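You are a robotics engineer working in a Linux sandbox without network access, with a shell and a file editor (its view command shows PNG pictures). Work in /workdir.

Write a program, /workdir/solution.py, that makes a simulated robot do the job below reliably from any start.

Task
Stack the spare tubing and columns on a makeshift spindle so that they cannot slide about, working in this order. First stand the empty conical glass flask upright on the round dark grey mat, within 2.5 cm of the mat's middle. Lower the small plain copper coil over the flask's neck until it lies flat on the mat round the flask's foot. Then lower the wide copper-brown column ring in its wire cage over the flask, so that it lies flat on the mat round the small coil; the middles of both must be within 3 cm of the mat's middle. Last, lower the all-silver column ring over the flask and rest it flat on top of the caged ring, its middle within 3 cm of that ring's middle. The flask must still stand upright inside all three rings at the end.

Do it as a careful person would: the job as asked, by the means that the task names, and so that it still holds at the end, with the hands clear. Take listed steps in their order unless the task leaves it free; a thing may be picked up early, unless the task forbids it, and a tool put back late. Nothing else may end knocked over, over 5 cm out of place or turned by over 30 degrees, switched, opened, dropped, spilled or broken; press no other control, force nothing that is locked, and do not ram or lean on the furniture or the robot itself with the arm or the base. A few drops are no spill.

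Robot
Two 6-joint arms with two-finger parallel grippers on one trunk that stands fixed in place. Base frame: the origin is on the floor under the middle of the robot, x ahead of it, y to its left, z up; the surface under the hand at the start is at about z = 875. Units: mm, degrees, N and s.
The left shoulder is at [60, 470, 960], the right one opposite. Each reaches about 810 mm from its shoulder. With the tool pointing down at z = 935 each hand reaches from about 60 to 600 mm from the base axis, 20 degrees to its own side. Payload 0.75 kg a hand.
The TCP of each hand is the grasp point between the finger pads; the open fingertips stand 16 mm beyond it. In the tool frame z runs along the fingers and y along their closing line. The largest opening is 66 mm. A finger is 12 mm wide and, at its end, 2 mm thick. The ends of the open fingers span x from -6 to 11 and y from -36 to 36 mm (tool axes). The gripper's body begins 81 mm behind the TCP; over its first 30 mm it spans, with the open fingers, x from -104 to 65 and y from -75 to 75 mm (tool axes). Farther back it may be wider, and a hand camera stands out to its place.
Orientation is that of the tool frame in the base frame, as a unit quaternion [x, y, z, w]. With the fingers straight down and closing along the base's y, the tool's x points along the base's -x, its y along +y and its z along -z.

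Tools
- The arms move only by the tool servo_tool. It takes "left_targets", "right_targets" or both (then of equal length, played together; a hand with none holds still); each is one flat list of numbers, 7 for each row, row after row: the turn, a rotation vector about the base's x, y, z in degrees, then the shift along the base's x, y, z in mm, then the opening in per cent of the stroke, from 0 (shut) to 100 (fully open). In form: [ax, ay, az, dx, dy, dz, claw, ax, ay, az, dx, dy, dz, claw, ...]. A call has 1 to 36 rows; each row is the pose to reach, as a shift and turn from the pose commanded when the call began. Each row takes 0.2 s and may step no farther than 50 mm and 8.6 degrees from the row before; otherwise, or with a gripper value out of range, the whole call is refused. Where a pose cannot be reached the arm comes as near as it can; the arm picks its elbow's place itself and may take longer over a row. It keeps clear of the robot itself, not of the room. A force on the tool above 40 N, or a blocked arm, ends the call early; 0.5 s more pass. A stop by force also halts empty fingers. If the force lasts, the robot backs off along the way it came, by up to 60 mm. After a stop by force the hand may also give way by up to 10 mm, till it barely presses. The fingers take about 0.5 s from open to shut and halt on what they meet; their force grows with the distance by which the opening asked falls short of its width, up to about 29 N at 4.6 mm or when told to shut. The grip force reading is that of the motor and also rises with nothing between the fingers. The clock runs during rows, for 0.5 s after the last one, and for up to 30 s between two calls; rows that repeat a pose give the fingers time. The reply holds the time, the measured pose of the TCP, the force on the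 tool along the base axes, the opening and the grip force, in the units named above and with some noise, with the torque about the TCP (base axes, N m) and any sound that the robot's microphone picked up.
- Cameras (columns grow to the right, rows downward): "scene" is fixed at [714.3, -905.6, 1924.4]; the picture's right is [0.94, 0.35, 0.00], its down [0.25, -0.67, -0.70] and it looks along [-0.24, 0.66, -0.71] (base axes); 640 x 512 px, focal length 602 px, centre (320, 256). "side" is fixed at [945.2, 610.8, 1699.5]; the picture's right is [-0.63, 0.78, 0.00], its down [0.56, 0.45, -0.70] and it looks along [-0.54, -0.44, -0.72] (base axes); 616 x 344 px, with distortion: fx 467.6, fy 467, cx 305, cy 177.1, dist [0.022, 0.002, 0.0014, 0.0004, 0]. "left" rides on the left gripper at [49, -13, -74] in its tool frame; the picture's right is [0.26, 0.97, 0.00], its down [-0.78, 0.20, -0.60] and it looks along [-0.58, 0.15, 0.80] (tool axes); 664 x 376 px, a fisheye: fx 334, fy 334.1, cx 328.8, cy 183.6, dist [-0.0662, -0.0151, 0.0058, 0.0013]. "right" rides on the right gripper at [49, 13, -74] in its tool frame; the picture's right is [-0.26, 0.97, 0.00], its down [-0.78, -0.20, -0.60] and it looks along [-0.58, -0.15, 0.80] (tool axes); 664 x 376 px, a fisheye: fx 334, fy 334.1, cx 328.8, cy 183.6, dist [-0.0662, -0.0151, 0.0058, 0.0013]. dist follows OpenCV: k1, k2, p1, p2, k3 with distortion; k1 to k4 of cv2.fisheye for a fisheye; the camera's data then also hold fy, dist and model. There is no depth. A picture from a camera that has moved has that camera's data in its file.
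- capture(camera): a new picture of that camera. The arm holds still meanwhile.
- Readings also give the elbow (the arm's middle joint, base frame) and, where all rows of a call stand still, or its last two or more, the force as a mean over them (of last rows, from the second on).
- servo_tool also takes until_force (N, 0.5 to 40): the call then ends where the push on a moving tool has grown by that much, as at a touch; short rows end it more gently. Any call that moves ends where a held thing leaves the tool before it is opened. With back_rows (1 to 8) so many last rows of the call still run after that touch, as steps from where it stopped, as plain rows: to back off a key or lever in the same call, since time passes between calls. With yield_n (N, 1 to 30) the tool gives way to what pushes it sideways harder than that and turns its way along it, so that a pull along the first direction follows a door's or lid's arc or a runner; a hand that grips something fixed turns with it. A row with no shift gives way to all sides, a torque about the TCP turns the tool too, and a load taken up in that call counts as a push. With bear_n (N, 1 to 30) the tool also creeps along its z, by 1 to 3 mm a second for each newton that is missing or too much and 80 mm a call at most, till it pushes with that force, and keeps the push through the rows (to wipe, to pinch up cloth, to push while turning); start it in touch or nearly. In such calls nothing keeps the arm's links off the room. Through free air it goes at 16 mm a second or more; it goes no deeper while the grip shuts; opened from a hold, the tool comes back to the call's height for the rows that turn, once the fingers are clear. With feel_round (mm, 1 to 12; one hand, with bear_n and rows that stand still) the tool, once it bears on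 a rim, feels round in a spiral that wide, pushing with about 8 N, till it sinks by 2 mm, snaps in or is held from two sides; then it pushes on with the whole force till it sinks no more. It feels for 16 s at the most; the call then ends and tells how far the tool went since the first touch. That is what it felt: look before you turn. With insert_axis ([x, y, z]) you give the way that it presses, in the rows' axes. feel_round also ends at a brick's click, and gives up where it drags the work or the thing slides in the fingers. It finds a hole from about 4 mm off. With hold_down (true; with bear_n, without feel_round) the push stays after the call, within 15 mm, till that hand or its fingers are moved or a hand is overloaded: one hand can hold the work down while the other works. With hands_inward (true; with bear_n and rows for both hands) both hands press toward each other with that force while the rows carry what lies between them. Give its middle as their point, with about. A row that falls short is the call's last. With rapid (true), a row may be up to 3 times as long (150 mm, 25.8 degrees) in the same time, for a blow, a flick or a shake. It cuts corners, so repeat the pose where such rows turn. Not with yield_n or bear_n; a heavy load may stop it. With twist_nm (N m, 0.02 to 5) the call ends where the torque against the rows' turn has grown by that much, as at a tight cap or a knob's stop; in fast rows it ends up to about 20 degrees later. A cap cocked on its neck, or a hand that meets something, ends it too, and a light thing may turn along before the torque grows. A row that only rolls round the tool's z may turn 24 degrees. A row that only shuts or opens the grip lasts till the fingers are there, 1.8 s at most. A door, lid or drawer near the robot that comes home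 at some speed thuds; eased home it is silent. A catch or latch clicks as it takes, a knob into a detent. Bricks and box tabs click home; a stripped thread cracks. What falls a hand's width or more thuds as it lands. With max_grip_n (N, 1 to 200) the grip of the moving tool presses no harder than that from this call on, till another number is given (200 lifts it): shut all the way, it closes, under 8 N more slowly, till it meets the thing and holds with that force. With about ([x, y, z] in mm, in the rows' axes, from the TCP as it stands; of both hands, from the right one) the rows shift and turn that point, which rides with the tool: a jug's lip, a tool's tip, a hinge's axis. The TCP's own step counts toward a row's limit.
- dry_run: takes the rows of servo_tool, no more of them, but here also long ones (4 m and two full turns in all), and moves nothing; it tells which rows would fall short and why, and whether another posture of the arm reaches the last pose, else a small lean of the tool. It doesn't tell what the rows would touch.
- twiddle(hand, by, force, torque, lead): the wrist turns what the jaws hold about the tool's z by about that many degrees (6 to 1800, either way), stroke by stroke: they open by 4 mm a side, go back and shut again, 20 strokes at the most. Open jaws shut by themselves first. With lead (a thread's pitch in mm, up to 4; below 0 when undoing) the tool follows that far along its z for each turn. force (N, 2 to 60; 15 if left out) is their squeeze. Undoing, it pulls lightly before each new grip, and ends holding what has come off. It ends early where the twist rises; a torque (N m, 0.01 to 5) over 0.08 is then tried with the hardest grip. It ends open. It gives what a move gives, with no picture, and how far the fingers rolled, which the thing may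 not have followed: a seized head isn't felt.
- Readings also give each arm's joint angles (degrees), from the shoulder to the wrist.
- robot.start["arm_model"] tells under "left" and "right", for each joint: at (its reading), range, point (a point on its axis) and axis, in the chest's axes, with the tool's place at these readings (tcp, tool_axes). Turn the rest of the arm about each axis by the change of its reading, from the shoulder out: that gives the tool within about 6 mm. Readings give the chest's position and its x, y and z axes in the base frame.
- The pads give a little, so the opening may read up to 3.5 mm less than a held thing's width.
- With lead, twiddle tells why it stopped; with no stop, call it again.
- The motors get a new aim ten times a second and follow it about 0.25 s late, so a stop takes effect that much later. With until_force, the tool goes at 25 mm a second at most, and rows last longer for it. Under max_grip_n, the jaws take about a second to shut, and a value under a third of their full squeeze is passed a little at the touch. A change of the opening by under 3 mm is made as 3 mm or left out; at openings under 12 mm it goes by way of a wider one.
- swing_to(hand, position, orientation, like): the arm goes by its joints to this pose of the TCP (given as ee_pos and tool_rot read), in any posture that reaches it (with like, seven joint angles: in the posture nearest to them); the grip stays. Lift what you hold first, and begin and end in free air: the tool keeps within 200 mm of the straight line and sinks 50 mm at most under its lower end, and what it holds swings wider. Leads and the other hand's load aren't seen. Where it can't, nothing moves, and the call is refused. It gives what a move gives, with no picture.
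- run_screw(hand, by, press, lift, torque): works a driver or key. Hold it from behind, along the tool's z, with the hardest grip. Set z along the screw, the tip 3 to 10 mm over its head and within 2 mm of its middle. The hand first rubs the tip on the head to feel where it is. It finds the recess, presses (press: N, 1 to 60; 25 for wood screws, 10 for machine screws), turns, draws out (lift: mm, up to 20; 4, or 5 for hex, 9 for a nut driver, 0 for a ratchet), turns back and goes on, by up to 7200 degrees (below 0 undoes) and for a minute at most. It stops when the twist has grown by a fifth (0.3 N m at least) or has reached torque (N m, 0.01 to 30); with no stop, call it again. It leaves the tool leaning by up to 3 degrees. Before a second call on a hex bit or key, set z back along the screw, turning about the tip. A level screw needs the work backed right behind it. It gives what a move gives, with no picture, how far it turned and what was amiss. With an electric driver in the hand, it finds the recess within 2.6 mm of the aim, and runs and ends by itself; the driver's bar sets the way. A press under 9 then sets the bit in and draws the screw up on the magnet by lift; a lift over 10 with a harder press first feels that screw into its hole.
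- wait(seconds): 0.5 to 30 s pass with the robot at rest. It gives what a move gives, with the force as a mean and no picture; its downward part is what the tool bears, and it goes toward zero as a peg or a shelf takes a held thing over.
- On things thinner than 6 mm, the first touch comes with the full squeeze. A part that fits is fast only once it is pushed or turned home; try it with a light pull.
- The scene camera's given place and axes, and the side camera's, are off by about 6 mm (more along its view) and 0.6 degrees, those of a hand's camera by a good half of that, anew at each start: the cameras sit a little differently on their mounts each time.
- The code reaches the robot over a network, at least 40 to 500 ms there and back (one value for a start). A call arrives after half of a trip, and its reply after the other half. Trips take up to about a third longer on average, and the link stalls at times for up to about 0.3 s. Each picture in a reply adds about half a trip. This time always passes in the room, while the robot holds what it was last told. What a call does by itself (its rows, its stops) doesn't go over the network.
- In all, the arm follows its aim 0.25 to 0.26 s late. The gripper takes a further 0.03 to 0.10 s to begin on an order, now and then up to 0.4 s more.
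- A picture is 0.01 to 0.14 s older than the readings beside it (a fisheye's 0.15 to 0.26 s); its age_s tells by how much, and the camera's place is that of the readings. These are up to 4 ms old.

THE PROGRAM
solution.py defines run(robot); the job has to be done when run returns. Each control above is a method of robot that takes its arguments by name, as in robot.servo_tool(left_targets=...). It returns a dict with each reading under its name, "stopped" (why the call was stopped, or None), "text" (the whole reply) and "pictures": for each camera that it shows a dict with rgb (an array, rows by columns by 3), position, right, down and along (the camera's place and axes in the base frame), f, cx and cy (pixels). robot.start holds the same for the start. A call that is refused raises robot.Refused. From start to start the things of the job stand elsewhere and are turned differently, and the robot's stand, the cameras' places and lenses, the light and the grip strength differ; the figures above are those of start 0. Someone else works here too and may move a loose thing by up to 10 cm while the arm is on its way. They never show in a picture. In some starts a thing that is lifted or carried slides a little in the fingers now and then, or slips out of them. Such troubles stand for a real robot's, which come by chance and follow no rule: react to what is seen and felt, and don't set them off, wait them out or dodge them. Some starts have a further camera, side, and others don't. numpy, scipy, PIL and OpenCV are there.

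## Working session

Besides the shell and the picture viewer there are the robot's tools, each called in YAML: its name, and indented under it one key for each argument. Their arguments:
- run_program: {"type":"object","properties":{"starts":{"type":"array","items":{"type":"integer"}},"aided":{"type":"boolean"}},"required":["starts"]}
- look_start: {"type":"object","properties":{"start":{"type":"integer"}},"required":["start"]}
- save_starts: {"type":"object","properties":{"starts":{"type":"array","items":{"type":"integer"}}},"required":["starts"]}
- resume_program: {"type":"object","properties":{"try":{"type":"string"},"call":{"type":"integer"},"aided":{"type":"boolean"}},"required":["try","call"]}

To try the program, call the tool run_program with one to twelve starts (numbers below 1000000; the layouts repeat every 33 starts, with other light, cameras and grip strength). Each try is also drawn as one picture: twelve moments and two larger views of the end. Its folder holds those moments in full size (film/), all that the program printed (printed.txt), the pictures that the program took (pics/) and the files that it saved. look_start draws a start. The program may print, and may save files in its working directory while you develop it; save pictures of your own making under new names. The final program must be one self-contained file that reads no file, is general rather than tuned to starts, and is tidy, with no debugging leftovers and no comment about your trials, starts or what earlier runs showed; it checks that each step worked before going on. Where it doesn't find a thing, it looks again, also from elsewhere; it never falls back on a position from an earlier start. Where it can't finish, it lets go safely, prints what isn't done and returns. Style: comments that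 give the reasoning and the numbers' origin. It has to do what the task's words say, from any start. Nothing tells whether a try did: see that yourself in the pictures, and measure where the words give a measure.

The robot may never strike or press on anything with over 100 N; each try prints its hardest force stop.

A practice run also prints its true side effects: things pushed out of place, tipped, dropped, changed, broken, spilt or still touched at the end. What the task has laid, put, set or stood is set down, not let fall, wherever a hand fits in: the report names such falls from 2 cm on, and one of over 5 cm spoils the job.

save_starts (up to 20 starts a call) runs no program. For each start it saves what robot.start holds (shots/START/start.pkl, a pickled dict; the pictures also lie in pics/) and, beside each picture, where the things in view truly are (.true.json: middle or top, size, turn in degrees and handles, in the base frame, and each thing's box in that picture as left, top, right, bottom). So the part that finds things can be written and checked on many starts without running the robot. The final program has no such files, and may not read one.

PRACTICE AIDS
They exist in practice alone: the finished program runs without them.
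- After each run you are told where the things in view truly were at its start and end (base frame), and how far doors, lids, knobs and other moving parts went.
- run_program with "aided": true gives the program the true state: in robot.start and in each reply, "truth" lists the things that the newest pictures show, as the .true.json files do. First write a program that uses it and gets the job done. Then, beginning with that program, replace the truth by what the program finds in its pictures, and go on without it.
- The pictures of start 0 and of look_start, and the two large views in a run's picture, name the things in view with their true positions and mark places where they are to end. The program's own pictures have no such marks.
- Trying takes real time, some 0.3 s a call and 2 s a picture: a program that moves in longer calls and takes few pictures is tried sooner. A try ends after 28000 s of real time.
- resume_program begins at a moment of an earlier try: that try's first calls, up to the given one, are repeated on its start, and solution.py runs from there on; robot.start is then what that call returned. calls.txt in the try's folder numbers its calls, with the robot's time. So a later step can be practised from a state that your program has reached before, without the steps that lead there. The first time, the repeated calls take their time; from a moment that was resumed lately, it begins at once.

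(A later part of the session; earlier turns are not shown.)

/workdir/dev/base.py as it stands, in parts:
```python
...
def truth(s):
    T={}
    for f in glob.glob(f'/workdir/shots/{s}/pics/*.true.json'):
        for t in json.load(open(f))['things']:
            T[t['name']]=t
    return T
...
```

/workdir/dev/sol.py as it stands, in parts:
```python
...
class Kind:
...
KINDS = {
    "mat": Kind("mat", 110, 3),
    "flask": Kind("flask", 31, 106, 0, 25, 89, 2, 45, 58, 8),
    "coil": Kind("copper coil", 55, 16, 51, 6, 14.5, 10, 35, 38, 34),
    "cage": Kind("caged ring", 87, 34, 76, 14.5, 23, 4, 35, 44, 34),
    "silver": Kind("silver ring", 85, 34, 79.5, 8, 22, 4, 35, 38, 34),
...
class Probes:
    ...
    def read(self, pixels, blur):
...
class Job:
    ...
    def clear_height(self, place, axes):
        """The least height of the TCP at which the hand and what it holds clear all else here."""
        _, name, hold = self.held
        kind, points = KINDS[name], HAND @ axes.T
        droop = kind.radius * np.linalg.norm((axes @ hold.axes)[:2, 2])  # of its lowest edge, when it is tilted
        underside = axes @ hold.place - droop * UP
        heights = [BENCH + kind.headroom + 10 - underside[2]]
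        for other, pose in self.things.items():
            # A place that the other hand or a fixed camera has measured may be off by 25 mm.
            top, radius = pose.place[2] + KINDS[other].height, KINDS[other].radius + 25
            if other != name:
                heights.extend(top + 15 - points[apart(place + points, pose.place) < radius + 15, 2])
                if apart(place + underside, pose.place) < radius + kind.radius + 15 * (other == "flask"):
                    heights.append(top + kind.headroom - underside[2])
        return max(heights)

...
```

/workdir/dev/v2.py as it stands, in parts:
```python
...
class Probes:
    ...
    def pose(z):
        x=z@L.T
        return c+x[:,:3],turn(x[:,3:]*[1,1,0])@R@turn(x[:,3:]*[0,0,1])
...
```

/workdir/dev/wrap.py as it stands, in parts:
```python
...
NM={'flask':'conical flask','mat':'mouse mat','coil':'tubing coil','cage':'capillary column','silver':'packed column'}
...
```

```bash
cd /workdir && cat dev/plan1.py && cat dev/base.py | head -60 && cat dev/wrap.py && cat dev/fl.py
```

```text
import sys; sys.path.insert(0,'/workdir/dev')
from base import truth,start
from sol import *
from wrap import NM
class R: pass
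for s in range(33):
    r=R();r.start=start(s);T=truth(s);j=Job(r)
    j.things={k:Pose(at_height(T[v]['centre'],BENCH),np.eye(3)) for k,v in NM.items()}
    for a in j.arms: a.place=a.shoulder+[260,0,140];a.read_axes=about_z(-60*a.sign)@FINGERS_DOWN
    mat=j.things['mat'].place;line=f"{s:2d} {mat[:2]}"
    for n in ORDER:
        p=j.things[n].place
        f=np.array([j.cost(a,n,p) for a in j.arms]);put=np.array([j.cost(a,n,*j.goal(n)) for a in j.arms]);i=int(np.argmin(f+put))
        if np.isfinite((f+put)[i]):
            a=j.arms[i];line+=f" | {a.side[0]} {f[i]:.1f}@{j.plan(a,n,a.usual_hold(n),p)[1]} {put[i]:.1f}@{j.plan(a,n,a.usual_hold(n),*j.goal(n))[1]}"
        else:
            i=int(np.argmin(f));a=j.arms[i]
            try: sp=j.free_place(n,j.arms);b=j.arms[1-i];line+=f" | {n} RELAY {(sp-mat)[:2].round()} {j.cost(a,n,sp):.1f} {j.cost(b,n,sp):.1f} {put[1-i]:.1f}"
            except Setback: line+=' | FAIL'
        j.things[n]=Pose(mat+RESTS_AT[n]*UP,np.eye(3))
    print(line)
import pickle, json, glob, numpy as np, cv2
from scipy.spatial.transform import Rotation as Rot
def truth(s):
    T={}
    for f in glob.glob(f'/workdir/shots/{s}/pics/*.true.json'):
        for t in json.load(open(f))['things']:
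            T[t['name']]=t
    return T
def start(s): return pickle.load(open(f'/workdir/shots/{s}/start.pkl','rb'))
def loadpic(path):
    d=json.load(open(path[:-4]+'.json')); d['rgb']=cv2.imread(path)[:,:,::-1].copy(); return d
class Cam:
    def __init__(s,p):
        s.p=np.array(p['position'],float)
        M=np.array([p['right'],p['down'],p['along']],float).T
        u,_,vt=np.linalg.svd(M); s.R=u@vt
        s.f=p['f'];s.fy=p.get('fy',s.f);s.cx=p['cx'];s.cy=p['cy'];s.model=p.get('model');s.dist=p.get('dist');s.rgb=p['rgb']
    def pix(s,X):
        x,y,z=X[...,0],X[...,1],X[...,2]
        if s.model=='fisheye':
            r=np.hypot(x,y)+1e-9; t=np.arctan2(r,z); k=s.dist; t2=t*t
            d=t*(1+t2*(k[0]+t2*(k[1]+t2*(k[2]+t2*k[3]))))/r
            a,b=x*d,y*d
        else:
            a,b=x/z,y/z
            if s.dist is not None:
                k1,k2,p1,p2,k3=s.dist; r2=a*a+b*b; g=1+r2*(k1+r2*(k2+r2*k3))
                a,b=a*g+2*p1*a*b+p2*(r2+2*a*a), b*g+p1*(r2+2*b*b)+2*p2*a*b
        return np.stack([s.f*a+s.cx,s.fy*b+s.cy],-1)
    def proj(s,P): return s.pix((np.asarray(P,float)-s.p)@s.R)
    def ray(s,uv):
        uv=np.asarray(uv,float); a=(uv[...,0]-s.cx)/s.f; b=(uv[...,1]-s.cy)/s.fy
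        if s.model=='fisheye':
            d=np.hypot(a,b)+1e-9; t=d.copy(); k=s.dist
            for _ in range(20): t2=t*t; t=d/(1+t2*(k[0]+t2*(k[1]+t2*(k[2]+t2*k[3]))))
            v=np.stack([a/d*np.sin(t),b/d*np.sin(t),np.cos(t)],-1)
        else:
            v=np.stack([a,b,np.ones_like(a)],-1)
            for _ in range(8):
                e=s.pix(v)-uv; v[...,0]-=e[...,0]/s.f; v[...,1]-=e[...,1]/s.fy
            v/=np.linalg.norm(v,axis=-1,keepdims=True)
        return v@s.R.T
    def onplane(s,uv,z):
        d=s.ray(uv); return s.p+d*((z-s.p[2])/d[...,2])[...,None]
def circ(c,r,z,n=90):
    a=np.arange(n)*2*np.pi/n
    return np.stack([c[0]+r*np.cos(a),c[1]+r*np.sin(a),np.full(n,z)],-1)
def toolR(az,lean=0,tilt=0):
    "az: azimuth the D405 side (tool -x) points to; lean: about tool y, fingers toward az; tilt about tool x"
    R=Rot.from_euler('z',az,degrees=True).as_matrix()@np.diag([-1.,1,-1])
    return R@Rot.from_euler('x',tilt,degrees=True).as_matrix()@Rot.from_euler('y',-lean,degrees=True).as_matrix()
class Arm:
    def __init__(s,robot,side):
        s.r=robot;s.side=side;s.last=robot.start
        s.p=np.array(robot.start[side+'_ee_pos'],float);s.R=Rot.from_quat(robot.start[side+'_tool_rot']).as_matrix();s.claw=100
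    def go(s,p=None,R=None,claw=None,step=30,hold=1,**kw):
        p=s.p if p is None else np.array(p,float);R=s.R if R is None else R;claw=s.claw if claw is None else claw
        d=p-s.p; w=Rot.from_matrix(R@s.R.T).as_rotvec(degrees=True)
        n=int(max(1,np.ceil(np.linalg.norm(d)/step),np.ceil(np.linalg.norm(w)/7)))
        n=min(n,36-hold)
"""dev harness: runs dev/sol.py with logging"""
import sys,pickle,time,os,traceback; sys.path.insert(0,'/workdir/dev')
import numpy as np, cv2
import sol
np.set_printoptions(suppress=True,linewidth=220,precision=1)
NM={'flask':'conical flask','mat':'mouse mat','coil':'tubing coil','cage':'capillary column','silver':'packed column'}
LOG=None;truth={};state={'n':0,'clock':0}
def log(*a): print(*a,file=LOG,flush=True)
def where():
    f=sys._getframe(2);n=[]
    while f:
        if f.f_code.co_filename.endswith('sol.py') and f.f_code.co_name[0]!='<' and f.f_code.co_name not in('run','work','servo','follow','attempt'): n.append(f.f_code.co_name)
        f=f.f_back
    return '/'.join(n[::-1])
class Proxy:
    def __init__(s,r): s._r=r;s.start=r.start;s.Refused=r.Refused;s.note(r.start)
    def note(s,r):
        for t in r.get('truth',[]):
            for k,v in NM.items():
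                if t['name']==v:
                    o=truth.get(k)
                    if o and k!=state.get('held') and (np.linalg.norm(np.subtract(o['centre'],t['centre']))>6 or abs(o['tilt']-t['tilt'])>5): log('** moved',k,o['centre'],'->',t['centre'],'tilt',t['tilt'],'at call',state['n']+1)
                    truth[k]=t
    def __getattr__(s,k):
        f=getattr(s._r,k)
        def g(**kw):
            j=state.get('job');state['held']=j.held[1] if j and j.held else None
            if state.get('slide') and k=='servo_tool' and state['held']=='flask' and where().endswith('travel') and np.hypot(*np.subtract(truth['flask']['centre'],truth['mat']['centre'])[:2])<state['slide']:
                state['slide']=0;key=[x for x in kw if x.endswith('_targets')][0]
                f(**{key:[0,0,0,0,0,0,(j.held[0].width+7)/.66]*2});r=f(**{key:[0.0]*21});s.note(r);state['n']+=2;log('!! injected slide',truth['flask']['centre'],truth['mat']['centre'])
            d=DROP.get(state['held']) if k=='servo_tool' else None
            if d and where().endswith(d[0]):
                d[1]-=1
            if d and d[1]==0:
                del DROP[state['held']]
                key=[x for x in kw if x.endswith('_targets')][0];rows=np.reshape(kw[key],(-1,7)).copy()
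                i=max(0,len(rows)-2-d[2]);rows=rows[:i+2];rows[i:,6]=min(100,(j.held[0].width+26)/.66)
                f(**{key:rows.ravel().tolist()});r=f(**{key:[0.0]*21});r['stopped']='injected drop';state['n']+=1
            else: r=f(**kw)
            s.note(r);state['n']+=1
            if k=='capture':
                p=r['pictures'][kw['camera']];p['_id']=state['n']
            else:
                side='left' if 'left_targets' in kw or kw.get('hand')=='left' else 'right'
                extra=' '.join(f"{n}:{','.join(str(int(x)) for x in t['centre'][:2])},{int(t['foot_top_z'][0])},t{t['tilt']}" for n,t in truth.items() if n in('flask',state.get('name')))
                log(f"#{state['n']} {r['clock']:.0f}s {where()} {side[0]} n{len(kw.get(side+'_targets',[]))//7}",np.array(r[side+'_ee_pos']),'F',np.array(r[side+'_force']),'w',r[side+'_width'],r[side+'_grasp_force'],'q',np.array(r[side+'_joint angles'])[[0,1,3,4,5,6]].round().astype(int),r['stopped'] or '',extra, [l for l in r['text'].split('\n') if 'sound' in l.lower() or 'thud' in l.lower() or 'short' in l] or '')
            return r
        return g
def draw(view,name,pose,im,col=None,S=1.5):
    for kind,P,T,wt in sol.outline(name,(view.origin-pose.place)@pose.axes):
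        for u in view.project(pose.place+P@pose.axes.T):
            if np.abs(u).max()<3000: cv2.circle(im,tuple(((u+0.5)*S*4-2).astype(int).tolist()),4,col or (0,255,0),-1,cv2.LINE_AA,2)
FITS=[];DROP={}
def install():
    vi=sol.View.__init__
    def init(s,p): vi(s,p);s.pic=p;s.im=None
    sol.View.__init__=init
    f0=sol.fit
    def fit(view,name,guess,spread,*a,**k):
        t0=time.time();r=f0(view,name,guess,spread,*a,**k)
        if view.fisheye:
            tr=''
            if name in truth:
                t=truth[name];tr=f"true-off {r.place-np.array(t['centre'])+[0,0,t['size'][2]/2]} t{t['tilt']}"
            log(f"   fit#{view.pic.get('_id')} {where()} {name} {r.place} d{r.place-guess.place} tilt {sol.between(sol.UP,r.axes[:,2])[:2]} m {r.match:.2f} s {r.seen:.2f} {tr}")
            if view.im is None: view.im=cv2.resize(view.pic['rgb'][:,:,::-1],None,fx=1.5,fy=1.5,interpolation=cv2.INTER_CUBIC)
            draw(view,name,r,view.im,(0,255,0) if r.match>sol.GOOD_MATCH else (0,0,255))
            os.makedirs('ov',exist_ok=True);cv2.imwrite(f"ov/{view.pic.get('_id',0):03d}.jpg",view.im)
            FITS.append(dict(id=view.pic.get('_id'),pic=view.pic,origin=view.origin,axes=view.axes,visible=np.packbits(view.visible>0),name=name,guess=(guess.place,guess.axes),spread=spread,res=(r.place,r.axes,r.match,r.seen),truth=dict(truth),where=where()))
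        return r
    sol.fit=fit
    p0=sol.Job.pick
    def pick(s,arm,name,*a,**k):
        state['name']=name
        if name==state.get('stop'): raise SystemExit
        return p0(s,arm,name,*a,**k)
    sol.Job.pick=pick
    s0=sol.Job.survey
    def survey(s,*a,**k):
        r=s0(s,*a,**k);log('survey',{n:(p.place[:2].round().tolist(),round(p.evidence,2)) for n,p in s.things.items()});return r
    sol.Job.survey=survey
    j0=sol.Job.__init__
    def ji(s,*a): j0(s,*a);state['job']=s
    sol.Job.__init__=ji
    e0=sol.Setback.__init__
    def e(s,*a): log('!!',where(),*a);e0(s,*a)
    sol.Setback.__init__=e
def provoke(robot):
    import json
    try: plan=json.load(open('/workdir/dev/provoke.json'))
    except FileNotFoundError: return
    mat=[t for t in robot.start['truth'] if t['name']=='mouse mat'][0]['centre']
    state['slide']=plan.get('slide');state['stop']=plan.get('stop')
    if 'drop' in plan:   # open the fingers at some row near the stack: (call, its number, rows before its end)
        rng=np.random.default_rng([plan['salt'],int(mat[0]),int(abs(mat[1])),int(robot.start['pictures']['scene']['rgb'].sum())%9973])
        for n in plan['drop']:
            u=rng.random()
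            DROP[n]=(['stack/travel',1,int(rng.integers(0,6))] if u<.6 or n=='flask' else ['stack/carry/settle/move',1,int(rng.integers(0,3))] if u<.85 else ['stack/carry/settle/move',2,int(rng.integers(0,4))])
        log('!! plan',DROP)
    what=plan.get('%d,%d'%tuple(mat[:2]));log('provoke',what)
    if not what: return
    if what[0]=='blind':   # the fixed cameras find nothing of these
        c0=sol.Job.could_be
        def could_be(s,name,pose): return c0(s,name,pose) and not (name in what[1:] and 'survey' in where())
        sol.Job.could_be=could_be
    if what[0]=='fault':   # the inspection of a pile of n things reports a fault in thing k, once
        f0=sol.Job.first_fault;left=[2]
        def first_fault(s,arm,view):
            r=f0(s,arm,view)
            if len(s.pile)==what[1] and left[0]: left[0]-=1;return what[2],'is said to be wrong'
            return r
        sol.Job.first_fault=first_fault
    if what[0]=='aim':   # the aim for this thing fails n times
        a0=sol.Job.aim;left=[what[2]];seen=[0]
        def aim(s,name,view):
            if name==what[1] and left[0] and 'x' and (len(what)<4 or s.held[0].place[2]<1010):
                left[0]-=1;raise sol.Setback('provoked')
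            return a0(s,name,view)
        sol.Job.aim=aim
    if what[0]=='off':   # this thing is put down off its place, once
        a0=sol.Job.aim;left=[1 if what[1]=='flask' else 2]
        def aim(s,name,view):
            r=a0(s,name,view)
            if name==what[1] and left[0]: left[0]-=1;r=r+what[2]
            return r
        sol.Job.aim=aim
def run(robot):
    global LOG
    LOG=open('log.txt','w');install()
    if 'truth' in robot.start: provoke(robot)
    try: sol.run(Proxy(robot))
    except SystemExit: pass
    except Exception: log(traceback.format_exc()); raise
    finally:
        log('END',{k:(t['centre'],t['tilt']) for k,t in truth.items()})
        pickle.dump(FITS,open('fits.pkl','wb'))
import re,glob,sys
for f in sorted(sum((glob.glob(f'runs/{r}_*/log.txt') for r in sys.argv[1:]),[])):
    out=[];on=False
    for l in open(f):
        m=re.match(r'#(\d+) \d+s (\S+) [lr] n(\d+) \[\s*(\S+)\s+(\S+)\s+(\S+?)\s*\].* w (\S+) .*flask:(-?\d+),(-?\d+),(-?\d+),t(\d+)',l)
        if not m: continue
        w=float(m[7])
        if 'grip' in m[2] and 20<w<30 and not out: on=True
        if on:
            if w>30 or w<15: break
            out.append(f"{m[2].split('/')[1][:4]}{m[3]}:{int(m[10])-875}/{float(m[6])-int(m[10]):.0f}/t{m[11]}")
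    print(f.split('/')[1],' '.join(out[1:14]))
```

```bash
cd /workdir && cat > dev/way.py <<'E'
import sys; sys.path.insert(0,'/workdir/dev')
from base import truth,start
import numpy as np
from wrap import NM
for s in range(33):
    T=truth(s);P={k:np.array(T[v]['centre'][:2],float) for k,v in NM.items()}
    a,b=P['flask'],P['mat'];t=np.linspace(0,1,100)[:,None];L=a+t*(b-a)
    print(s,a,b,f"len {np.linalg.norm(a-b):.0f}",{k:int(np.linalg.norm(L-P[k],axis=1).min()-r-31) for k,r in (('coil',55),('cage',87),('silver',85))})
E
python dev/way.py; python dev/fl.py 021 022 023 024
```

```text
0 [512. 204.] [442. -16.] len 231 {'coil': 93, 'cage': 212, 'silver': 221}
1 [473. 232.] [390.   0.] len 246 {'coil': 31, 'cage': 106, 'silver': 166}
2 [514. 233.] [377. -18.] len 286 {'coil': 73, 'cage': 176, 'silver': 170}
3 [469. 241.] [424. -54.] len 298 {'coil': 48, 'cage': 121, 'silver': 132}
4 [522. 127.] [ 427. -125.] len 269 {'coil': 46, 'cage': 131, 'silver': 211}
5 [458.  83.] [ 426. -145.] len 230 {'coil': 78, 'cage': 205, 'silver': 141}
6 [478. 221.] [404. -15.] len 247 {'coil': 32, 'cage': 66, 'silver': 274}
7 [500. 188.] [433. -40.] len 238 {'coil': 34, 'cage': 61, 'silver': 184}
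8 [558. 200.] [413. -63.] len 300 {'coil': -8, 'cage': 129, 'silver': 231}
9 [496. 194.] [350. -75.] len 306 {'coil': 15, 'cage': 91, 'silver': 272}
10 [477. 200.] [390.   0.] len 218 {'coil': 46, 'cage': 173, 'silver': 127}
11 [503. 224.] [390.   0.] len 251 {'coil': 105, 'cage': 143, 'silver': 106}
12 [557. 267.] [428.  -6.] len 302 {'coil': 14, 'cage': 133, 'silver': 207}
13 [502. 184.] [350. -42.] len 272 {'coil': 46, 'cage': 155, 'silver': 227}
14 [516. 150.] [390. -50.] len 236 {'coil': 72, 'cage': 176, 'silver': 125}
15 [451.  36.] [ 390. -150.] len 196 {'coil': 34, 'cage': 216, 'silver': 114}
16 [467.  98.] [390. -50.] len 167 {'coil': 36, 'cage': 142, 'silver': 272}
17 [473. 179.] [402. -51.] len 241 {'coil': 85, 'cage': 190, 'silver': 254}
18 [498. 135.] [366. -48.] len 226 {'coil': 38, 'cage': 179, 'silver': 127}
19 [456. 259.] [397. -23.] len 288 {'coil': 47, 'cage': 150, 'silver': 243}
20 [505. 214.] [377.   0.] len 249 {'coil': 44, 'cage': 141, 'silver': 115}
21 [490. 167.] [405. -74.] len 256 {'coil': 42, 'cage': 49, 'silver': 227}
22 [497.  39.] [ 409. -112.] len 175 {'coil': 64, 'cage': 221, 'silver': 250}
23 [455. 191.] [429. -57.] len 249 {'coil': 14, 'cage': 23, 'silver': 197}
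24 [463. 147.] [ 411. -183.] len 334 {'coil': 48, 'cage': 116, 'silver': 116}
25 [490. 160.] [390.   0.] len 189 {'coil': 9, 'cage': 187, 'silver': 179}
26 [540. 160.] [459. -19.] len 196 {'coil': 36, 'cage': 173, 'silver': 110}
27 [470. 139.] [ 375. -143.] len 298 {'coil': 72, 'cage': 152, 'silver': 205}
28 [455. 144.] [390.   0.] len 158 {'coil': 58, 'cage': 131, 'silver': 226}
29 [555.  81.] [ 443. -152.] len 259 {'coil': 74, 'cage': 113, 'silver': 115}
30 [474. 158.] [328.  -8.] len 221 {'coil': 34, 'cage': 174, 'silver': 142}
31 [513. 117.] [ 379. -118.] len 271 {'coil': 20, 'cage': 195, 'silver': 187}
32 [505. 221.] [406. -14.] len 255 {'coil': 45, 'cage': 103, 'silver': 218}
021_start47 pick3:8/90/t1 trav8:1/109/t3 trav11:24/107/t1 set_7:11/106/t1 set_2:8/106/t1 set_2:4/106/t1 set_2:2/107/t1 set_2:3/106/t1
021_start53 pick3:10/88/t0 trav11:30/89/t1 trav8:19/89/t1 set_6:10/90/t1 set_2:6/90/t1 set_2:3/90/t1 set_2:3/90/t1
021_start55 pick3:9/91/t2 trav13:31/90/t1 set_7:12/91/t1 set_2:8/90/t1 set_2:5/90/t1 set_2:3/90/t1 set_2:3/90/t1
021_start56 pick3:11/87/t0 trav9:23/87/t0 trav9:17/87/t1 set_6:10/87/t1 set_2:7/87/t1 set_2:3/87/t1 set_2:3/86/t0
021_start57 pick3:10/88/t1 put_13:15/94/t3 put_3:3/92/t2 put_2:0/92/t2 put_2:0/92/t1 put_2:0/91/t1 put_2:0/90/t0 put_2:0/91/t0 put_2:0/90/t0 put_2:0/90/t0
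021_start58 pick3:9/87/t2 trav4:33/86/t0 trav10:17/87/t1 set_7:11/86/t1 set_2:9/86/t1 set_2:5/86/t1 set_2:3/86/t1 set_2:3/86/t1
021_start59 pick3:6/91/t1 trav6:26/90/t1 trav9:18/93/t1 set_7:9/94/t1 set_2:4/93/t1 set_2:2/94/t2
021_start60 pick3:11/87/t2 trav11:19/88/t1 trav8:14/88/t1 set_6:12/88/t1 set_2:5/88/t1 set_2:3/88/t2 set_2:3/87/t2
022_start61 pick3:10/91/t1 trav10:21/89/t1 set_8:12/89/t1 set_2:8/89/t1 set_2:4/89/t0 set_2:3/88/t0 set_2:3/88/t0
022_start62 pick3:6/91/t1 put_13:31/92/t0 put_4:11/92/t1 put_2:4/91/t0 put_2:0/91/t0 put_2:0/91/t0 put_2:0/91/t0 put_2:0/91/t0 put_2:0/91/t0 put_2:0/91/t0 put_2:0/91/t0 put_2:0/91/t0 put_2:0/91/t0
022_start63 pick3:12/90/t1 trav7:20/88/t1 trav10:21/87/t0 set_6:12/87/t1 set_2:10/87/t1 set_2:5/87/t0 set_2:3/87/t0 set_2:3/86/t0
022_start64 pick3:7/88/t1 trav9:35/86/t1 trav8:20/86/t0 set_6:9/86/t1 set_2:6/86/t1 set_2:3/86/t1 set_2:3/86/t1
022_start65 pick3:11/88/t0 trav8:20/88/t0 trav11:23/86/t1 set_8:8/87/t1 set_2:6/87/t1 set_2:2/87/t2 set_2:2/87/t2 set_2:2/87/t2 set_2:2/87/t1 set_2:3/86/t1 set_2:3/86/t1
022_start66 pick3:11/88/t1 trav7:0/110/t1 trav9:0/113/t1 trav7:14/113/t1 set_7:13/112/t1 set_2:10/113/t1 set_2:5/113/t0 set_2:3/112/t0 set_2:3/112/t0
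022_start67 pick3:12/87/t1 trav7:20/86/t0 trav11:21/86/t2 set_8:9/86/t1 set_2:6/86/t1 set_2:3/85/t1 set_2:3/85/t1
022_start68 pick3:9/88/t0 trav9:19/89/t1 trav10:15/92/t2 set_8:13/92/t1 set_2:10/92/t1 set_2:6/92/t1 set_2:3/91/t1 set_2:3/91/t0
022_start69 pick3:12/90/t0 trav6:20/88/t0 trav9:17/87/t1 set_6:11/86/t1 set_2:5/86/t1 set_2:5/86/t1
022_start70 pick3:9/91/t1 trav7:20/92/t0 trav8:16/94/t1 set_9:7/94/t1 set_2:23/94/t1 set_3:3/94/t1 set_2:3/94/t1
022_start71 pick3:11/87/t1 trav6:18/87/t1 trav12:34/87/t1 set_8:9/87/t1 set_2:6/87/t1 set_2:3/86/t1 set_2:3/86/t1
022_start72 pick3:13/87/t1 trav10:2/106/t6 set_6:9/103/t1 set_2:12/102/t1 set_2:8/103/t1 set_2:6/103/t1 set_2:3/102/t1 set_2:3/102/t1
023_start47 pick3:8/90/t1 trav4:18/90/t0 trav3:19/89/t0 trav3:19/88/t0 trav3:19/88/t0 trav3:19/88/t1 trav3:21/87/t1 trav3:21/87/t1 set_7:8/86/t1 set_2:5/87/t1 set_2:3/86/t1 set_2:3/86/t1
023_start50 pick3:7/88/t1 trav4:18/89/t2 trav3:20/90/t1 trav3:15/90/t1 trav3:13/91/t2 trav4:13/92/t2 trav3:12/93/t2 trav3:11/94/t3 set_5:10/95/t2 set_2:7/94/t1 set_2:4/95/t2 set_2:3/94/t1 set_2:2/95/t2
023_start6 pick3:13/87/t1 trav4:19/87/t1 trav3:22/86/t1 trav4:24/86/t1 trav3:20/86/t1 trav3:17/85/t0 trav4:17/85/t1 trav4:20/84/t1 set_7:8/85/t1 set_2:5/85/t1 set_2:3/85/t1 set_2:3/84/t0 set_2:3/84/t0
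023_start66 pick3:10/90/t0 trav4:21/90/t0 trav3:18/90/t0 trav3:17/91/t1 trav3:13/92/t1 trav4:16/92/t1 trav4:13/93/t1 trav3:13/93/t1 set_6:12/93/t0 set_2:10/92/t1 set_2:7/92/t0 set_2:3/92/t0 set_2:3/92/t0
023_start72 pick3:12/90/t1 trav4:19/90/t1 trav3:19/89/t1 trav3:24/89/t1 trav3:25/88/t1 trav3:22/88/t1 trav3:17/88/t0 trav4:20/87/t0 trav2:20/88/t1 set_6:7/88/t1 set_2:11/88/t1 set_2:9/88/t2 set_2:6/88/t1
024_start66 pick3:10/88/t1 trav4:19/88/t1 trav3:19/88/t1 trav3:-1/108/t3 trav4:8/108/t2 trav4:18/108/t2 trav3:17/108/t1 trav3:15/110/t2 set_6:9/109/t0 set_2:6/109/t0 set_2:3/109/t1 set_2:3/108/t0
024_start73 pick3:7/91/t1 trav4:20/90/t1 trav3:20/90/t1 trav3:17/90/t1 trav3:1/108/t0 trav4:22/107/t0 trav4:25/107/t1 trav3:18/106/t0 set_7:8/107/t2 set_2:6/108/t2 set_2:3/107/t1
024_start74 pick3:7/91/t1 trav4:17/91/t1 trav3:23/91/t0 trav3:23/91/t1 trav3:25/91/t0
024_start75 pick3:11/89/t1 trav4:18/88/t1 trav3:22/89/t1 trav3:17/89/t1 trav3:15/90/t1 trav3:17/90/t1 trav3:0/108/t1 trav4:10/110/t2 trav5:14/110/t2 set_9:6/111/t4 set_2:2/111/t4 set_2:2/111/t4
```

```bash
cd /workdir && python - <<'E'
p='dev/sol.py';s=open(p).read()
s=s.replace('Kind("flask", 31, 106, 0, 25, 89, 2, 45, 58, 8)','Kind("flask", 31, 106, 0, 25, 89, 2, 45, 58, 5)')
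s=s.replace('''            # A place that the other hand or a fixed camera has measured may be off by 25 mm.
            top, radius = pose.place[2] + KINDS[other].height, KINDS[other].radius + 25
''','''            # A place that the other hand or a fixed camera has measured may be off by 25 mm.  To
            # brush the low coil does no harm, though, while a higher way is a risk to the flask.
            top, radius = pose.place[2] + KINDS[other].height, KINDS[other].radius + 25 * (other != "coil")
''')
open(p,'w').write(s)
E
grep -n "headroom" dev/sol.py; cat dev/provoke.json
```

```text
34:    headroom: float = 0  # it is carried this far over other things, and 10 mm farther over the bench
890:            return at_height(self.things["mat"].place, BENCH + 3), KINDS[name].headroom
918:        heights = [BENCH + kind.headroom + 10 - underside[2]]
926:                    heights.append(top + kind.headroom - underside[2])
{"slide":172,"stop":"coil"}
```

run_program:
  starts: [74,66,73,75,56,58]
  aided: true

```text
start 74: the program ran to its end; ended at 217 s after 109 calls; force stops 0; side effects: flask tipped; flask was dropped, not set down; picture: runs/025_start74/film.png
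truly, at the start (base frame, mm): conical flask middle [558.0, 200.0, 928.0], turned 151.0 degrees; mouse mat middle [413.0, -63.0, 876.0], turned 0.0 degrees; tubing coil middle [421.0, 111.0, 883.0], turned -96.0 degrees; capillary column middle [447.0, 421.0, 892.0], turned -160.0 degrees; packed column middle [508.0, -397.0, 892.0], turned -29.0 degrees; centrifuge tube middle [644.0, 208.0, 938.0], turned -90.0 degrees; centrifuge tube middle [644.0, 312.0, 938.0], turned -90.0 degrees; autosampler vial middle [618.0, 85.0, 896.0], turned -90.0 degrees; crimp cap middle [630.0, -130.0, 958.0], turned -90.0 degrees; autosampler vial middle [618.0, -25.0, 896.0], turned -90.0 degrees; tube rack middle [670.0, 260.0, 905.0], turned -90.0 degrees; crimp cap middle [630.0, -170.0, 958.0], turned -90.0 degrees; centrifuge tube middle [696.0, 208.0, 938.0], turned -90.0 degrees; headspace vial middle [630.0, -130.0, 918.0], turned -90.0 degrees; autosampler vial middle [618.0, 41.0, 896.0], turned -90.0 degrees; centrifuge tube middle [696.0, 312.0, 938.0], turned -90.0 degrees
truly, at the end (base frame, mm): conical flask middle [549.0, 36.0, 897.0], turned 18.0 degrees; mouse mat middle [413.0, -63.0, 876.0], turned 0.0 degrees; tubing coil middle [418.0, 110.0, 883.0], turned -98.0 degrees; capillary column middle [447.0, 421.0, 892.0], turned -160.0 degrees; packed column middle [508.0, -397.0, 892.0], turned -29.0 degrees; crimping ram middle [680.0, -410.0, 1028.0], slid to -0.0 (shut 0.0, open 45.0); vortex mixer speed dial middle [645.0, 508.0, 911.0], turned to 0.0 degrees (shut 0.0, open 240.0); marker pen middle [605.0, 610.0, 884.0], turned -86.0 degrees; crimping press lever middle [683.0, -455.0, 1242.0], turned to -0.0 degrees (shut 0.0, open 65.0);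 centrifuge tube middle [644.0, 312.0, 938.0], turned -90.0 degrees; sample prep upper drawer middle [490.0, 460.0, 734.0], slid to 0.0 (shut 0.0, open 360.0); block heater power switch middle [624.0, 670.0, 919.0], turned to -0.0 degrees (shut 0.0, open 20.0); block heater heat dial middle [614.0, 718.0, 917.0], turned to 0.0 degrees (shut 0.0, open 270.0); crimp cap middle [630.0, -210.0, 958.0], turned -90.0 degrees; sample reader scan key middle [643.0, -668.0, 898.0], slid to -0.0 (shut 0.0, open 2.0); vial upper drawer middle [490.0, -315.0, 734.0], slid to 0.0 (shut 0.0, open 360.0)
truly, parts that move: crimping ram slides from 0 (shut) to 45 (open) mm: -0 at the start, -0 to -0 on the way, -0 at the end; crimping press lever turns from 0 (shut) to 65 (open) degrees: -0 at the start, -0 to -0 on the way, -0 at the end; vortex mixer speed dial turns from 0 (shut) to 240 (open) degrees: 0 at the start, 0 to 0 on the way, 0 at the end; sample prep upper drawer slides from 0 (shut) to 360 (open) mm: 0 at the start, 0 to 0 on the way, 0 at the end; block heater power switch turns from 0 (shut) to 20 (open) degrees: -0 at the start, -0 to -0 on the way, -0 at the end; block heater heat dial turns from 0 (shut) to 270 (open) degrees: 0 at the start, 0 to 0 on the way, 0 at the end; sample reader scan key slides from 0 (shut) to 2 (open) mm: -0 at the start, -0 to -0 on the way, -0 at the end; vial upper drawer slides from 0 (shut) to 360 (open) mm: 0 at the start, 0 to 0 on the way, 0 at the end
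Setback: the flask is not in the fingers
Setback: the flask is not under the hand
Setback: the flask is nowhere to be seen
Setback: the flask is nowhere to be seen
Setback: the flask is nowhere to be seen
Setback: the flask is nowhere to be seen
Not done, or not seen to be right: flask, copper coil, caged ring, silver ring

start 66: the program ran to its end; ended at 65 s after 55 calls; force stops 0; side effects: none; picture: runs/025_start66/film.png
truly, at the start (base frame, mm): conical flask middle [512.0, 204.0, 928.0], turned -55.0 degrees; mouse mat middle [442.0, -16.0, 876.0], turned 180.0 degrees; tubing coil middle [324.0, 204.0, 883.0], turned 119.0 degrees; capillary column middle [409.0, 518.0, 892.0], turned 163.0 degrees; packed column middle [437.0, -353.0, 892.0], turned -100.0 degrees; crimping ram middle [630.0, -360.0, 1028.0], slid to -0.0 (shut 0.0, open 45.0); centrifuge tube middle [594.0, 362.0, 938.0], turned -90.0 degrees; sample reader scan key middle [593.0, -618.0, 898.0], slid to -0.0 (shut 0.0, open 2.0); centrifuge tube middle [594.0, 258.0, 938.0], turned -90.0 degrees; centrifuge tube middle [646.0, 362.0, 938.0], turned -90.0 degrees; crimping press lever middle [633.0, -405.0, 1242.0], turned to -0.0 degrees (shut 0.0, open 65.0); tube rack middle [620.0, 310.0, 905.0], turned -90.0 degrees; centrifuge tube middle [646.0, 258.0, 938.0], turned -90.0 degrees; vortex mixer speed dial middle [595.0, 558.0, 911.0], turned to 0.0 degrees (shut 0.0, open 240.0); sample reader middle [665.0, -580.0, 950.0], turned -90.0 degrees; bench cloth middle [377.0, -782.0, 876.0], its own corners [[266.0, -668.0, 876.0], [261.0, -885.0, 877.0], [481.0, -892.0, 876.0], [486.0, -674.0, 877.0]], 100% lying open
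truly, at the end (base frame, mm): conical flask middle [443.0, -18.0, 931.0], turned -98.0 degrees; mouse mat middle [442.0, -19.0, 876.0], turned 179.0 degrees; tubing coil middle [324.0, 204.0, 883.0], turned 119.0 degrees; capillary column middle [409.0, 518.0, 892.0], turned 163.0 degrees; packed column middle [437.0, -353.0, 892.0], turned -100.0 degrees; crimp cap middle [580.0, -80.0, 958.0], turned -90.0 degrees; crimp cap middle [580.0, -120.0, 958.0], turned -90.0 degrees; headspace vial middle [580.0, -80.0, 918.0], turned -90.0 degrees; autosampler vial middle [568.0, 25.0, 896.0], turned -90.0 degrees; crimp cap middle [580.0, -160.0, 958.0], turned -90.0 degrees; headspace vial middle [580.0, -120.0, 918.0], turned -90.0 degrees; autosampler vial middle [568.0, 91.0, 896.0], turned -90.0 degrees; autosampler vial middle [612.0, 25.0, 896.0], turned -90.0 degrees; headspace vial middle [580.0, -160.0, 918.0], turned -90.0 degrees; vial rack middle [590.0, 80.0, 885.0], turned -90.0 degrees; autosampler vial middle [568.0, 135.0, 896.0], turned -90.0 degrees
truly, parts that move: crimping ram slides from 0 (shut) to 45 (open) mm: -0 at the start, -0 to -0 on the way, -0 at the end; sample reader scan key slides from 0 (shut) to 2 (open) mm: -0 at the start, -0 to -0 on the way, -0 at the end; crimping press lever turns from 0 (shut) to 65 (open) degrees: -0 at the start, -0 to -0 on the way, -0 at the end; vortex mixer speed dial turns from 0 (shut) to 240 (open) degrees: 0 at the start, 0 to 0 on the way, 0 at the end; vortex mixer cup slides from 0 (shut) to 3 (open) mm: -0 at the start, -0 to -0 on the way, -0 at the end; sample prep upper drawer slides from 0 (shut) to 360 (open) mm: 0 at the start, 0 to 0 on the way, 0 at the end
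Setback: the left arm was stopped: stopped in row 1 (left hand): the held thing left the tool; the commanded pose is now the measured one

start 73: the program ran to its end; ended at 57 s after 38 calls; force stops 0; side effects: none; picture: runs/025_start73/film.png
truly, at the start (base frame, mm): conical flask middle [500.0, 188.0, 928.0], turned 140.0 degrees; mouse mat middle [433.0, -40.0, 876.0], turned -90.0 degrees; tubing coil middle [356.0, 127.0, 883.0], turned 98.0 degrees; capillary column middle [433.0, 355.0, 892.0], turned 178.0 degrees; packed column middle [341.0, -326.0, 892.0], turned -33.0 degrees; crimp cap middle [580.0, -130.0, 958.0], turned -90.0 degrees; autosampler vial middle [568.0, -25.0, 896.0], turned -90.0 degrees; autosampler vial middle [568.0, 41.0, 896.0], turned -90.0 degrees; crimp cap middle [580.0, -170.0, 958.0], turned -90.0 degrees; headspace vial middle [580.0, -130.0, 918.0], turned -90.0 degrees; centrifuge tube middle [594.0, 208.0, 938.0], turned -90.0 degrees; autosampler vial middle [568.0, 85.0, 896.0], turned -90.0 degrees; headspace vial middle [580.0, -170.0, 918.0], turned -90.0 degrees; crimp cap middle [580.0, -210.0, 958.0], turned -90.0 degrees; vial rack middle [590.0, 30.0, 885.0], turned -90.0 degrees; centrifuge tube middle [594.0, 312.0, 938.0], turned -90.0 degrees
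truly, at the end (base frame, mm): conical flask middle [429.0, -49.0, 931.0], turned 90.0 degrees; mouse mat middle [430.0, -49.0, 876.0], turned -89.0 degrees; tubing coil middle [356.0, 127.0, 883.0], turned 98.0 degrees; capillary column middle [433.0, 355.0, 892.0], turned 178.0 degrees; packed column middle [341.0, -326.0, 892.0], turned -33.0 degrees; crimp cap middle [580.0, -130.0, 958.0], turned -90.0 degrees; crimp cap middle [580.0, -170.0, 958.0], turned -90.0 degrees; autosampler vial middle [568.0, -25.0, 896.0], turned -90.0 degrees; headspace vial middle [580.0, -130.0, 918.0], turned -90.0 degrees; autosampler vial middle [568.0, 41.0, 896.0], turned -90.0 degrees; crimp cap middle [580.0, -210.0, 958.0], turned -90.0 degrees; headspace vial middle [580.0, -170.0, 918.0], turned -90.0 degrees; autosampler vial middle [612.0, -25.0, 896.0], turned -90.0 degrees; vial rack middle [590.0, 30.0, 885.0], turned -90.0 degrees; autosampler vial middle [568.0, 85.0, 896.0], turned -90.0 degrees; headspace vial middle [580.0, -210.0, 918.0], turned -90.0 degrees
truly, parts that move: crimping ram slides from 0 (shut) to 45 (open) mm: -0 at the start, -0 to -0 on the way, -0 at the end; block heater power switch turns from 0 (shut) to 20 (open) degrees: -0 at the start, -0 to -0 on the way, -0 at the end; sample prep upper drawer slides from 0 (shut) to 360 (open) mm: 0 at the start, 0 to 0 on the way, 0 at the end; block heater heat dial turns from 0 (shut) to 270 (open) degrees: 0 at the start, 0 to 0 on the way, 0 at the end; vortex mixer cup slides from 0 (shut) to 3 (open) mm: -0 at the start, -0 to -0 on the way, -0 at the end

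start 75: the program ran to its end; ended at 75 s after 43 calls; force stops 0; side effects: none; picture: runs/025_start75/film.png
truly, at the start (base frame, mm): conical flask middle [496.0, 194.0, 928.0], turned 126.0 degrees; mouse mat middle [350.0, -75.0, 876.0], turned 176.0 degrees; tubing coil middle [369.0, 173.0, 883.0], turned -21.0 degrees; capillary column middle [380.0, 368.0, 892.0], turned -166.0 degrees; packed column middle [455.0, -449.0, 892.0], turned 21.0 degrees; centrifuge tube middle [594.0, 262.0, 938.0], turned -90.0 degrees; centrifuge tube middle [594.0, 158.0, 938.0], turned -90.0 degrees; tube rack middle [620.0, 210.0, 905.0], turned -90.0 degrees; centrifuge tube middle [646.0, 262.0, 938.0], turned -90.0 degrees; centrifuge tube middle [646.0, 158.0, 938.0], turned -90.0 degrees; crimp cap middle [580.0, -180.0, 958.0], turned -90.0 degrees; autosampler vial middle [568.0, -75.0, 896.0], turned -90.0 degrees; autosampler vial middle [568.0, 35.0, 896.0], turned -90.0 degrees; autosampler vial middle [568.0, -9.0, 896.0], turned -90.0 degrees; crimp cap middle [580.0, -220.0, 958.0], turned -90.0 degrees; headspace vial middle [580.0, -180.0, 918.0], turned -90.0 degrees
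truly, at the end (base frame, mm): conical flask middle [342.0, -100.0, 931.0], turned 70.0 degrees; mouse mat middle [338.0, -99.0, 876.0], turned -180.0 degrees; tubing coil middle [369.0, 173.0, 883.0], turned -21.0 degrees; capillary column middle [380.0, 368.0, 892.0], turned -166.0 degrees; packed column middle [455.0, -449.0, 892.0], turned 21.0 degrees; crimp cap middle [580.0, -180.0, 958.0], turned -90.0 degrees; crimp cap middle [580.0, -220.0, 958.0], turned -90.0 degrees; autosampler vial middle [568.0, -75.0, 896.0], turned -90.0 degrees; headspace vial middle [580.0, -180.0, 918.0], turned -90.0 degrees; autosampler vial middle [568.0, -9.0, 896.0], turned -90.0 degrees; crimp cap middle [580.0, -260.0, 958.0], turned -90.0 degrees; headspace vial middle [580.0, -220.0, 918.0], turned -90.0 degrees; crimping ram middle [630.0, -460.0, 1028.0], slid to -0.0 (shut 0.0, open 45.0); autosampler vial middle [568.0, 35.0, 896.0], turned -90.0 degrees; vial rack middle [590.0, -20.0, 885.0], turned -90.0 degrees; autosampler vial middle [612.0, -75.0, 896.0], turned -90.0 degrees
truly, parts that move: crimping ram slides from 0 (shut) to 45 (open) mm: -0 at the start, -0 to -0 on the way, -0 at the end; crimping press lever turns from 0 (shut) to 65 (open) degrees: -0 at the start, -0 to -0 on the way, -0 at the end; vortex mixer speed dial turns from 0 (shut) to 240 (open) degrees: 0 at the start, 0 to 0 on the way, 0 at the end; block heater heat dial turns from 0 (shut) to 270 (open) degrees: 0 at the start, 0 to 0 on the way, 0 at the end; sample prep upper drawer slides from 0 (shut) to 360 (open) mm: 0 at the start, 0 to 0 on the way, 0 at the end; vortex mixer cup slides from 0 (shut) to 3 (open) mm: -0 at the start, -0 to -0 on the way, -0 at the end

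start 56: the program ran to its end; ended at 65 s after 38 calls; force stops 0; side effects: none; picture: runs/025_start56/film.png
truly, at the start (base frame, mm): conical flask middle [455.0, 191.0, 928.0], turned -96.0 degrees; mouse mat middle [429.0, -57.0, 876.0], turned -4.0 degrees; tubing coil middle [350.0, 150.0, 883.0], turned -90.0 degrees; capillary column middle [447.0, 332.0, 892.0], turned 85.0 degrees; packed column middle [367.0, -364.0, 892.0], turned -168.0 degrees; crimp cap middle [580.0, -130.0, 958.0], turned -90.0 degrees; crimp cap middle [580.0, -170.0, 958.0], turned -90.0 degrees; headspace vial middle [580.0, -130.0, 918.0], turned -90.0 degrees; autosampler vial middle [568.0, -25.0, 896.0], turned -90.0 degrees; centrifuge tube middle [594.0, 208.0, 938.0], turned -90.0 degrees; crimp cap middle [580.0, -210.0, 958.0], turned -90.0 degrees; headspace vial middle [580.0, -170.0, 918.0], turned -90.0 degrees; autosampler vial middle [568.0, 41.0, 896.0], turned -90.0 degrees; headspace vial middle [580.0, -210.0, 918.0], turned -90.0 degrees; centrifuge tube middle [594.0, 312.0, 938.0], turned -90.0 degrees; autosampler vial middle [568.0, 85.0, 896.0], turned -90.0 degrees
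truly, at the end (base frame, mm): conical flask middle [430.0, -62.0, 931.0], turned -156.0 degrees; mouse mat middle [429.0, -62.0, 876.0], turned -4.0 degrees; tubing coil middle [350.0, 150.0, 883.0], turned -90.0 degrees; capillary column middle [447.0, 332.0, 892.0], turned 85.0 degrees; packed column middle [367.0, -364.0, 892.0], turned -168.0 degrees; crimp cap middle [580.0, -130.0, 958.0], turned -90.0 degrees; crimp cap middle [580.0, -170.0, 958.0], turned -90.0 degrees; autosampler vial middle [568.0, -25.0, 896.0], turned -90.0 degrees; headspace vial middle [580.0, -130.0, 918.0], turned -90.0 degrees; crimp cap middle [580.0, -210.0, 958.0], turned -90.0 degrees; headspace vial middle [580.0, -170.0, 918.0], turned -90.0 degrees; autosampler vial middle [568.0, 41.0, 896.0], turned -90.0 degrees; autosampler vial middle [612.0, -25.0, 896.0], turned -90.0 degrees; headspace vial middle [580.0, -210.0, 918.0], turned -90.0 degrees; vial rack middle [590.0, 30.0, 885.0], turned -90.0 degrees; autosampler vial middle [568.0, 85.0, 896.0], turned -90.0 degrees
truly, parts that move: crimping ram slides from 0 (shut) to 45 (open) mm: -0 at the start, -0 to -0 on the way, -0 at the end; crimping press lever turns from 0 (shut) to 65 (open) degrees: -0 at the start, -0 to -0 on the way, -0 at the end; vortex mixer speed dial turns from 0 (shut) to 240 (open) degrees: 0 at the start, 0 to 0 on the way, 0 at the end; sample prep upper drawer slides from 0 (shut) to 360 (open) mm: 0 at the start, 0 to 0 on the way, 0 at the end; block heater heat dial turns from 0 (shut) to 270 (open) degrees: 0 at the start, 0 to 0 on the way, 0 at the end; vortex mixer cup slides from 0 (shut) to 3 (open) mm: -0 at the start, -0 to -0 on the way, -0 at the end

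start 58: the program ran to its end; ended at 60 s after 38 calls; force stops 0; side effects: none; picture: runs/025_start58/film.png
truly, at the start (base frame, mm): conical flask middle [490.0, 160.0, 928.0], turned -90.0 degrees; mouse mat middle [390.0, 0.0, 876.0], turned -90.0 degrees; tubing coil middle [385.0, 173.0, 883.0], turned 90.0 degrees; capillary column middle [450.0, 463.0, 892.0], turned -89.0 degrees; packed column middle [392.0, -295.0, 892.0], turned 70.0 degrees; crimp cap middle [580.0, -80.0, 958.0], turned -90.0 degrees; crimp cap middle [580.0, -120.0, 958.0], turned -90.0 degrees; headspace vial middle [580.0, -80.0, 918.0], turned -90.0 degrees; autosampler vial middle [568.0, 25.0, 896.0], turned -90.0 degrees; crimp cap middle [580.0, -160.0, 958.0], turned -90.0 degrees; headspace vial middle [580.0, -120.0, 918.0], turned -90.0 degrees; headspace vial middle [580.0, -160.0, 918.0], turned -90.0 degrees; autosampler vial middle [568.0, 91.0, 896.0], turned -90.0 degrees; centrifuge tube middle [594.0, 258.0, 938.0], turned -90.0 degrees; autosampler vial middle [568.0, 135.0, 896.0], turned -90.0 degrees; autosampler vial middle [612.0, 25.0, 896.0], turned -90.0 degrees
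truly, at the end (base frame, mm): conical flask middle [394.0, 5.0, 931.0], turned -122.0 degrees; mouse mat middle [390.0, 0.0, 876.0], turned -90.0 degrees; tubing coil middle [379.0, 176.0, 883.0], turned 87.0 degrees; capillary column middle [450.0, 463.0, 892.0], turned -89.0 degrees; packed column middle [392.0, -295.0, 892.0], turned 70.0 degrees; crimp cap middle [580.0, -80.0, 958.0], turned -90.0 degrees; autosampler vial middle [568.0, 25.0, 896.0], turned -90.0 degrees; crimp cap middle [580.0, -120.0, 958.0], turned -90.0 degrees; headspace vial middle [580.0, -80.0, 918.0], turned -90.0 degrees; autosampler vial middle [568.0, 91.0, 896.0], turned -90.0 degrees; crimp cap middle [580.0, -160.0, 958.0], turned -90.0 degrees; headspace vial middle [580.0, -120.0, 918.0], turned -90.0 degrees; autosampler vial middle [568.0, 135.0, 896.0], turned -90.0 degrees; autosampler vial middle [612.0, 25.0, 896.0], turned -90.0 degrees; vial rack middle [590.0, 80.0, 885.0], turned -90.0 degrees; autosampler vial middle [612.0, 91.0, 896.0], turned -90.0 degrees
truly, parts that move: crimping ram slides from 0 (shut) to 45 (open) mm: -0 at the start, -0 to -0 on the way, -0 at the end; crimping press lever turns from 0 (shut) to 65 (open) degrees: -0 at the start, -0 to -0 on the way, -0 at the end; vortex mixer speed dial turns from 0 (shut) to 240 (open) degrees: 0 at the start, 0 to 0 on the way, 0 at the end; sample prep upper drawer slides from 0 (shut) to 360 (open) mm: 0 at the start, 0 to 0 on the way, 0 at the end; vortex mixer cup slides from 0 (shut) to 3 (open) mm: -0 at the start, -0 to -0 on the way, -0 at the end
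```

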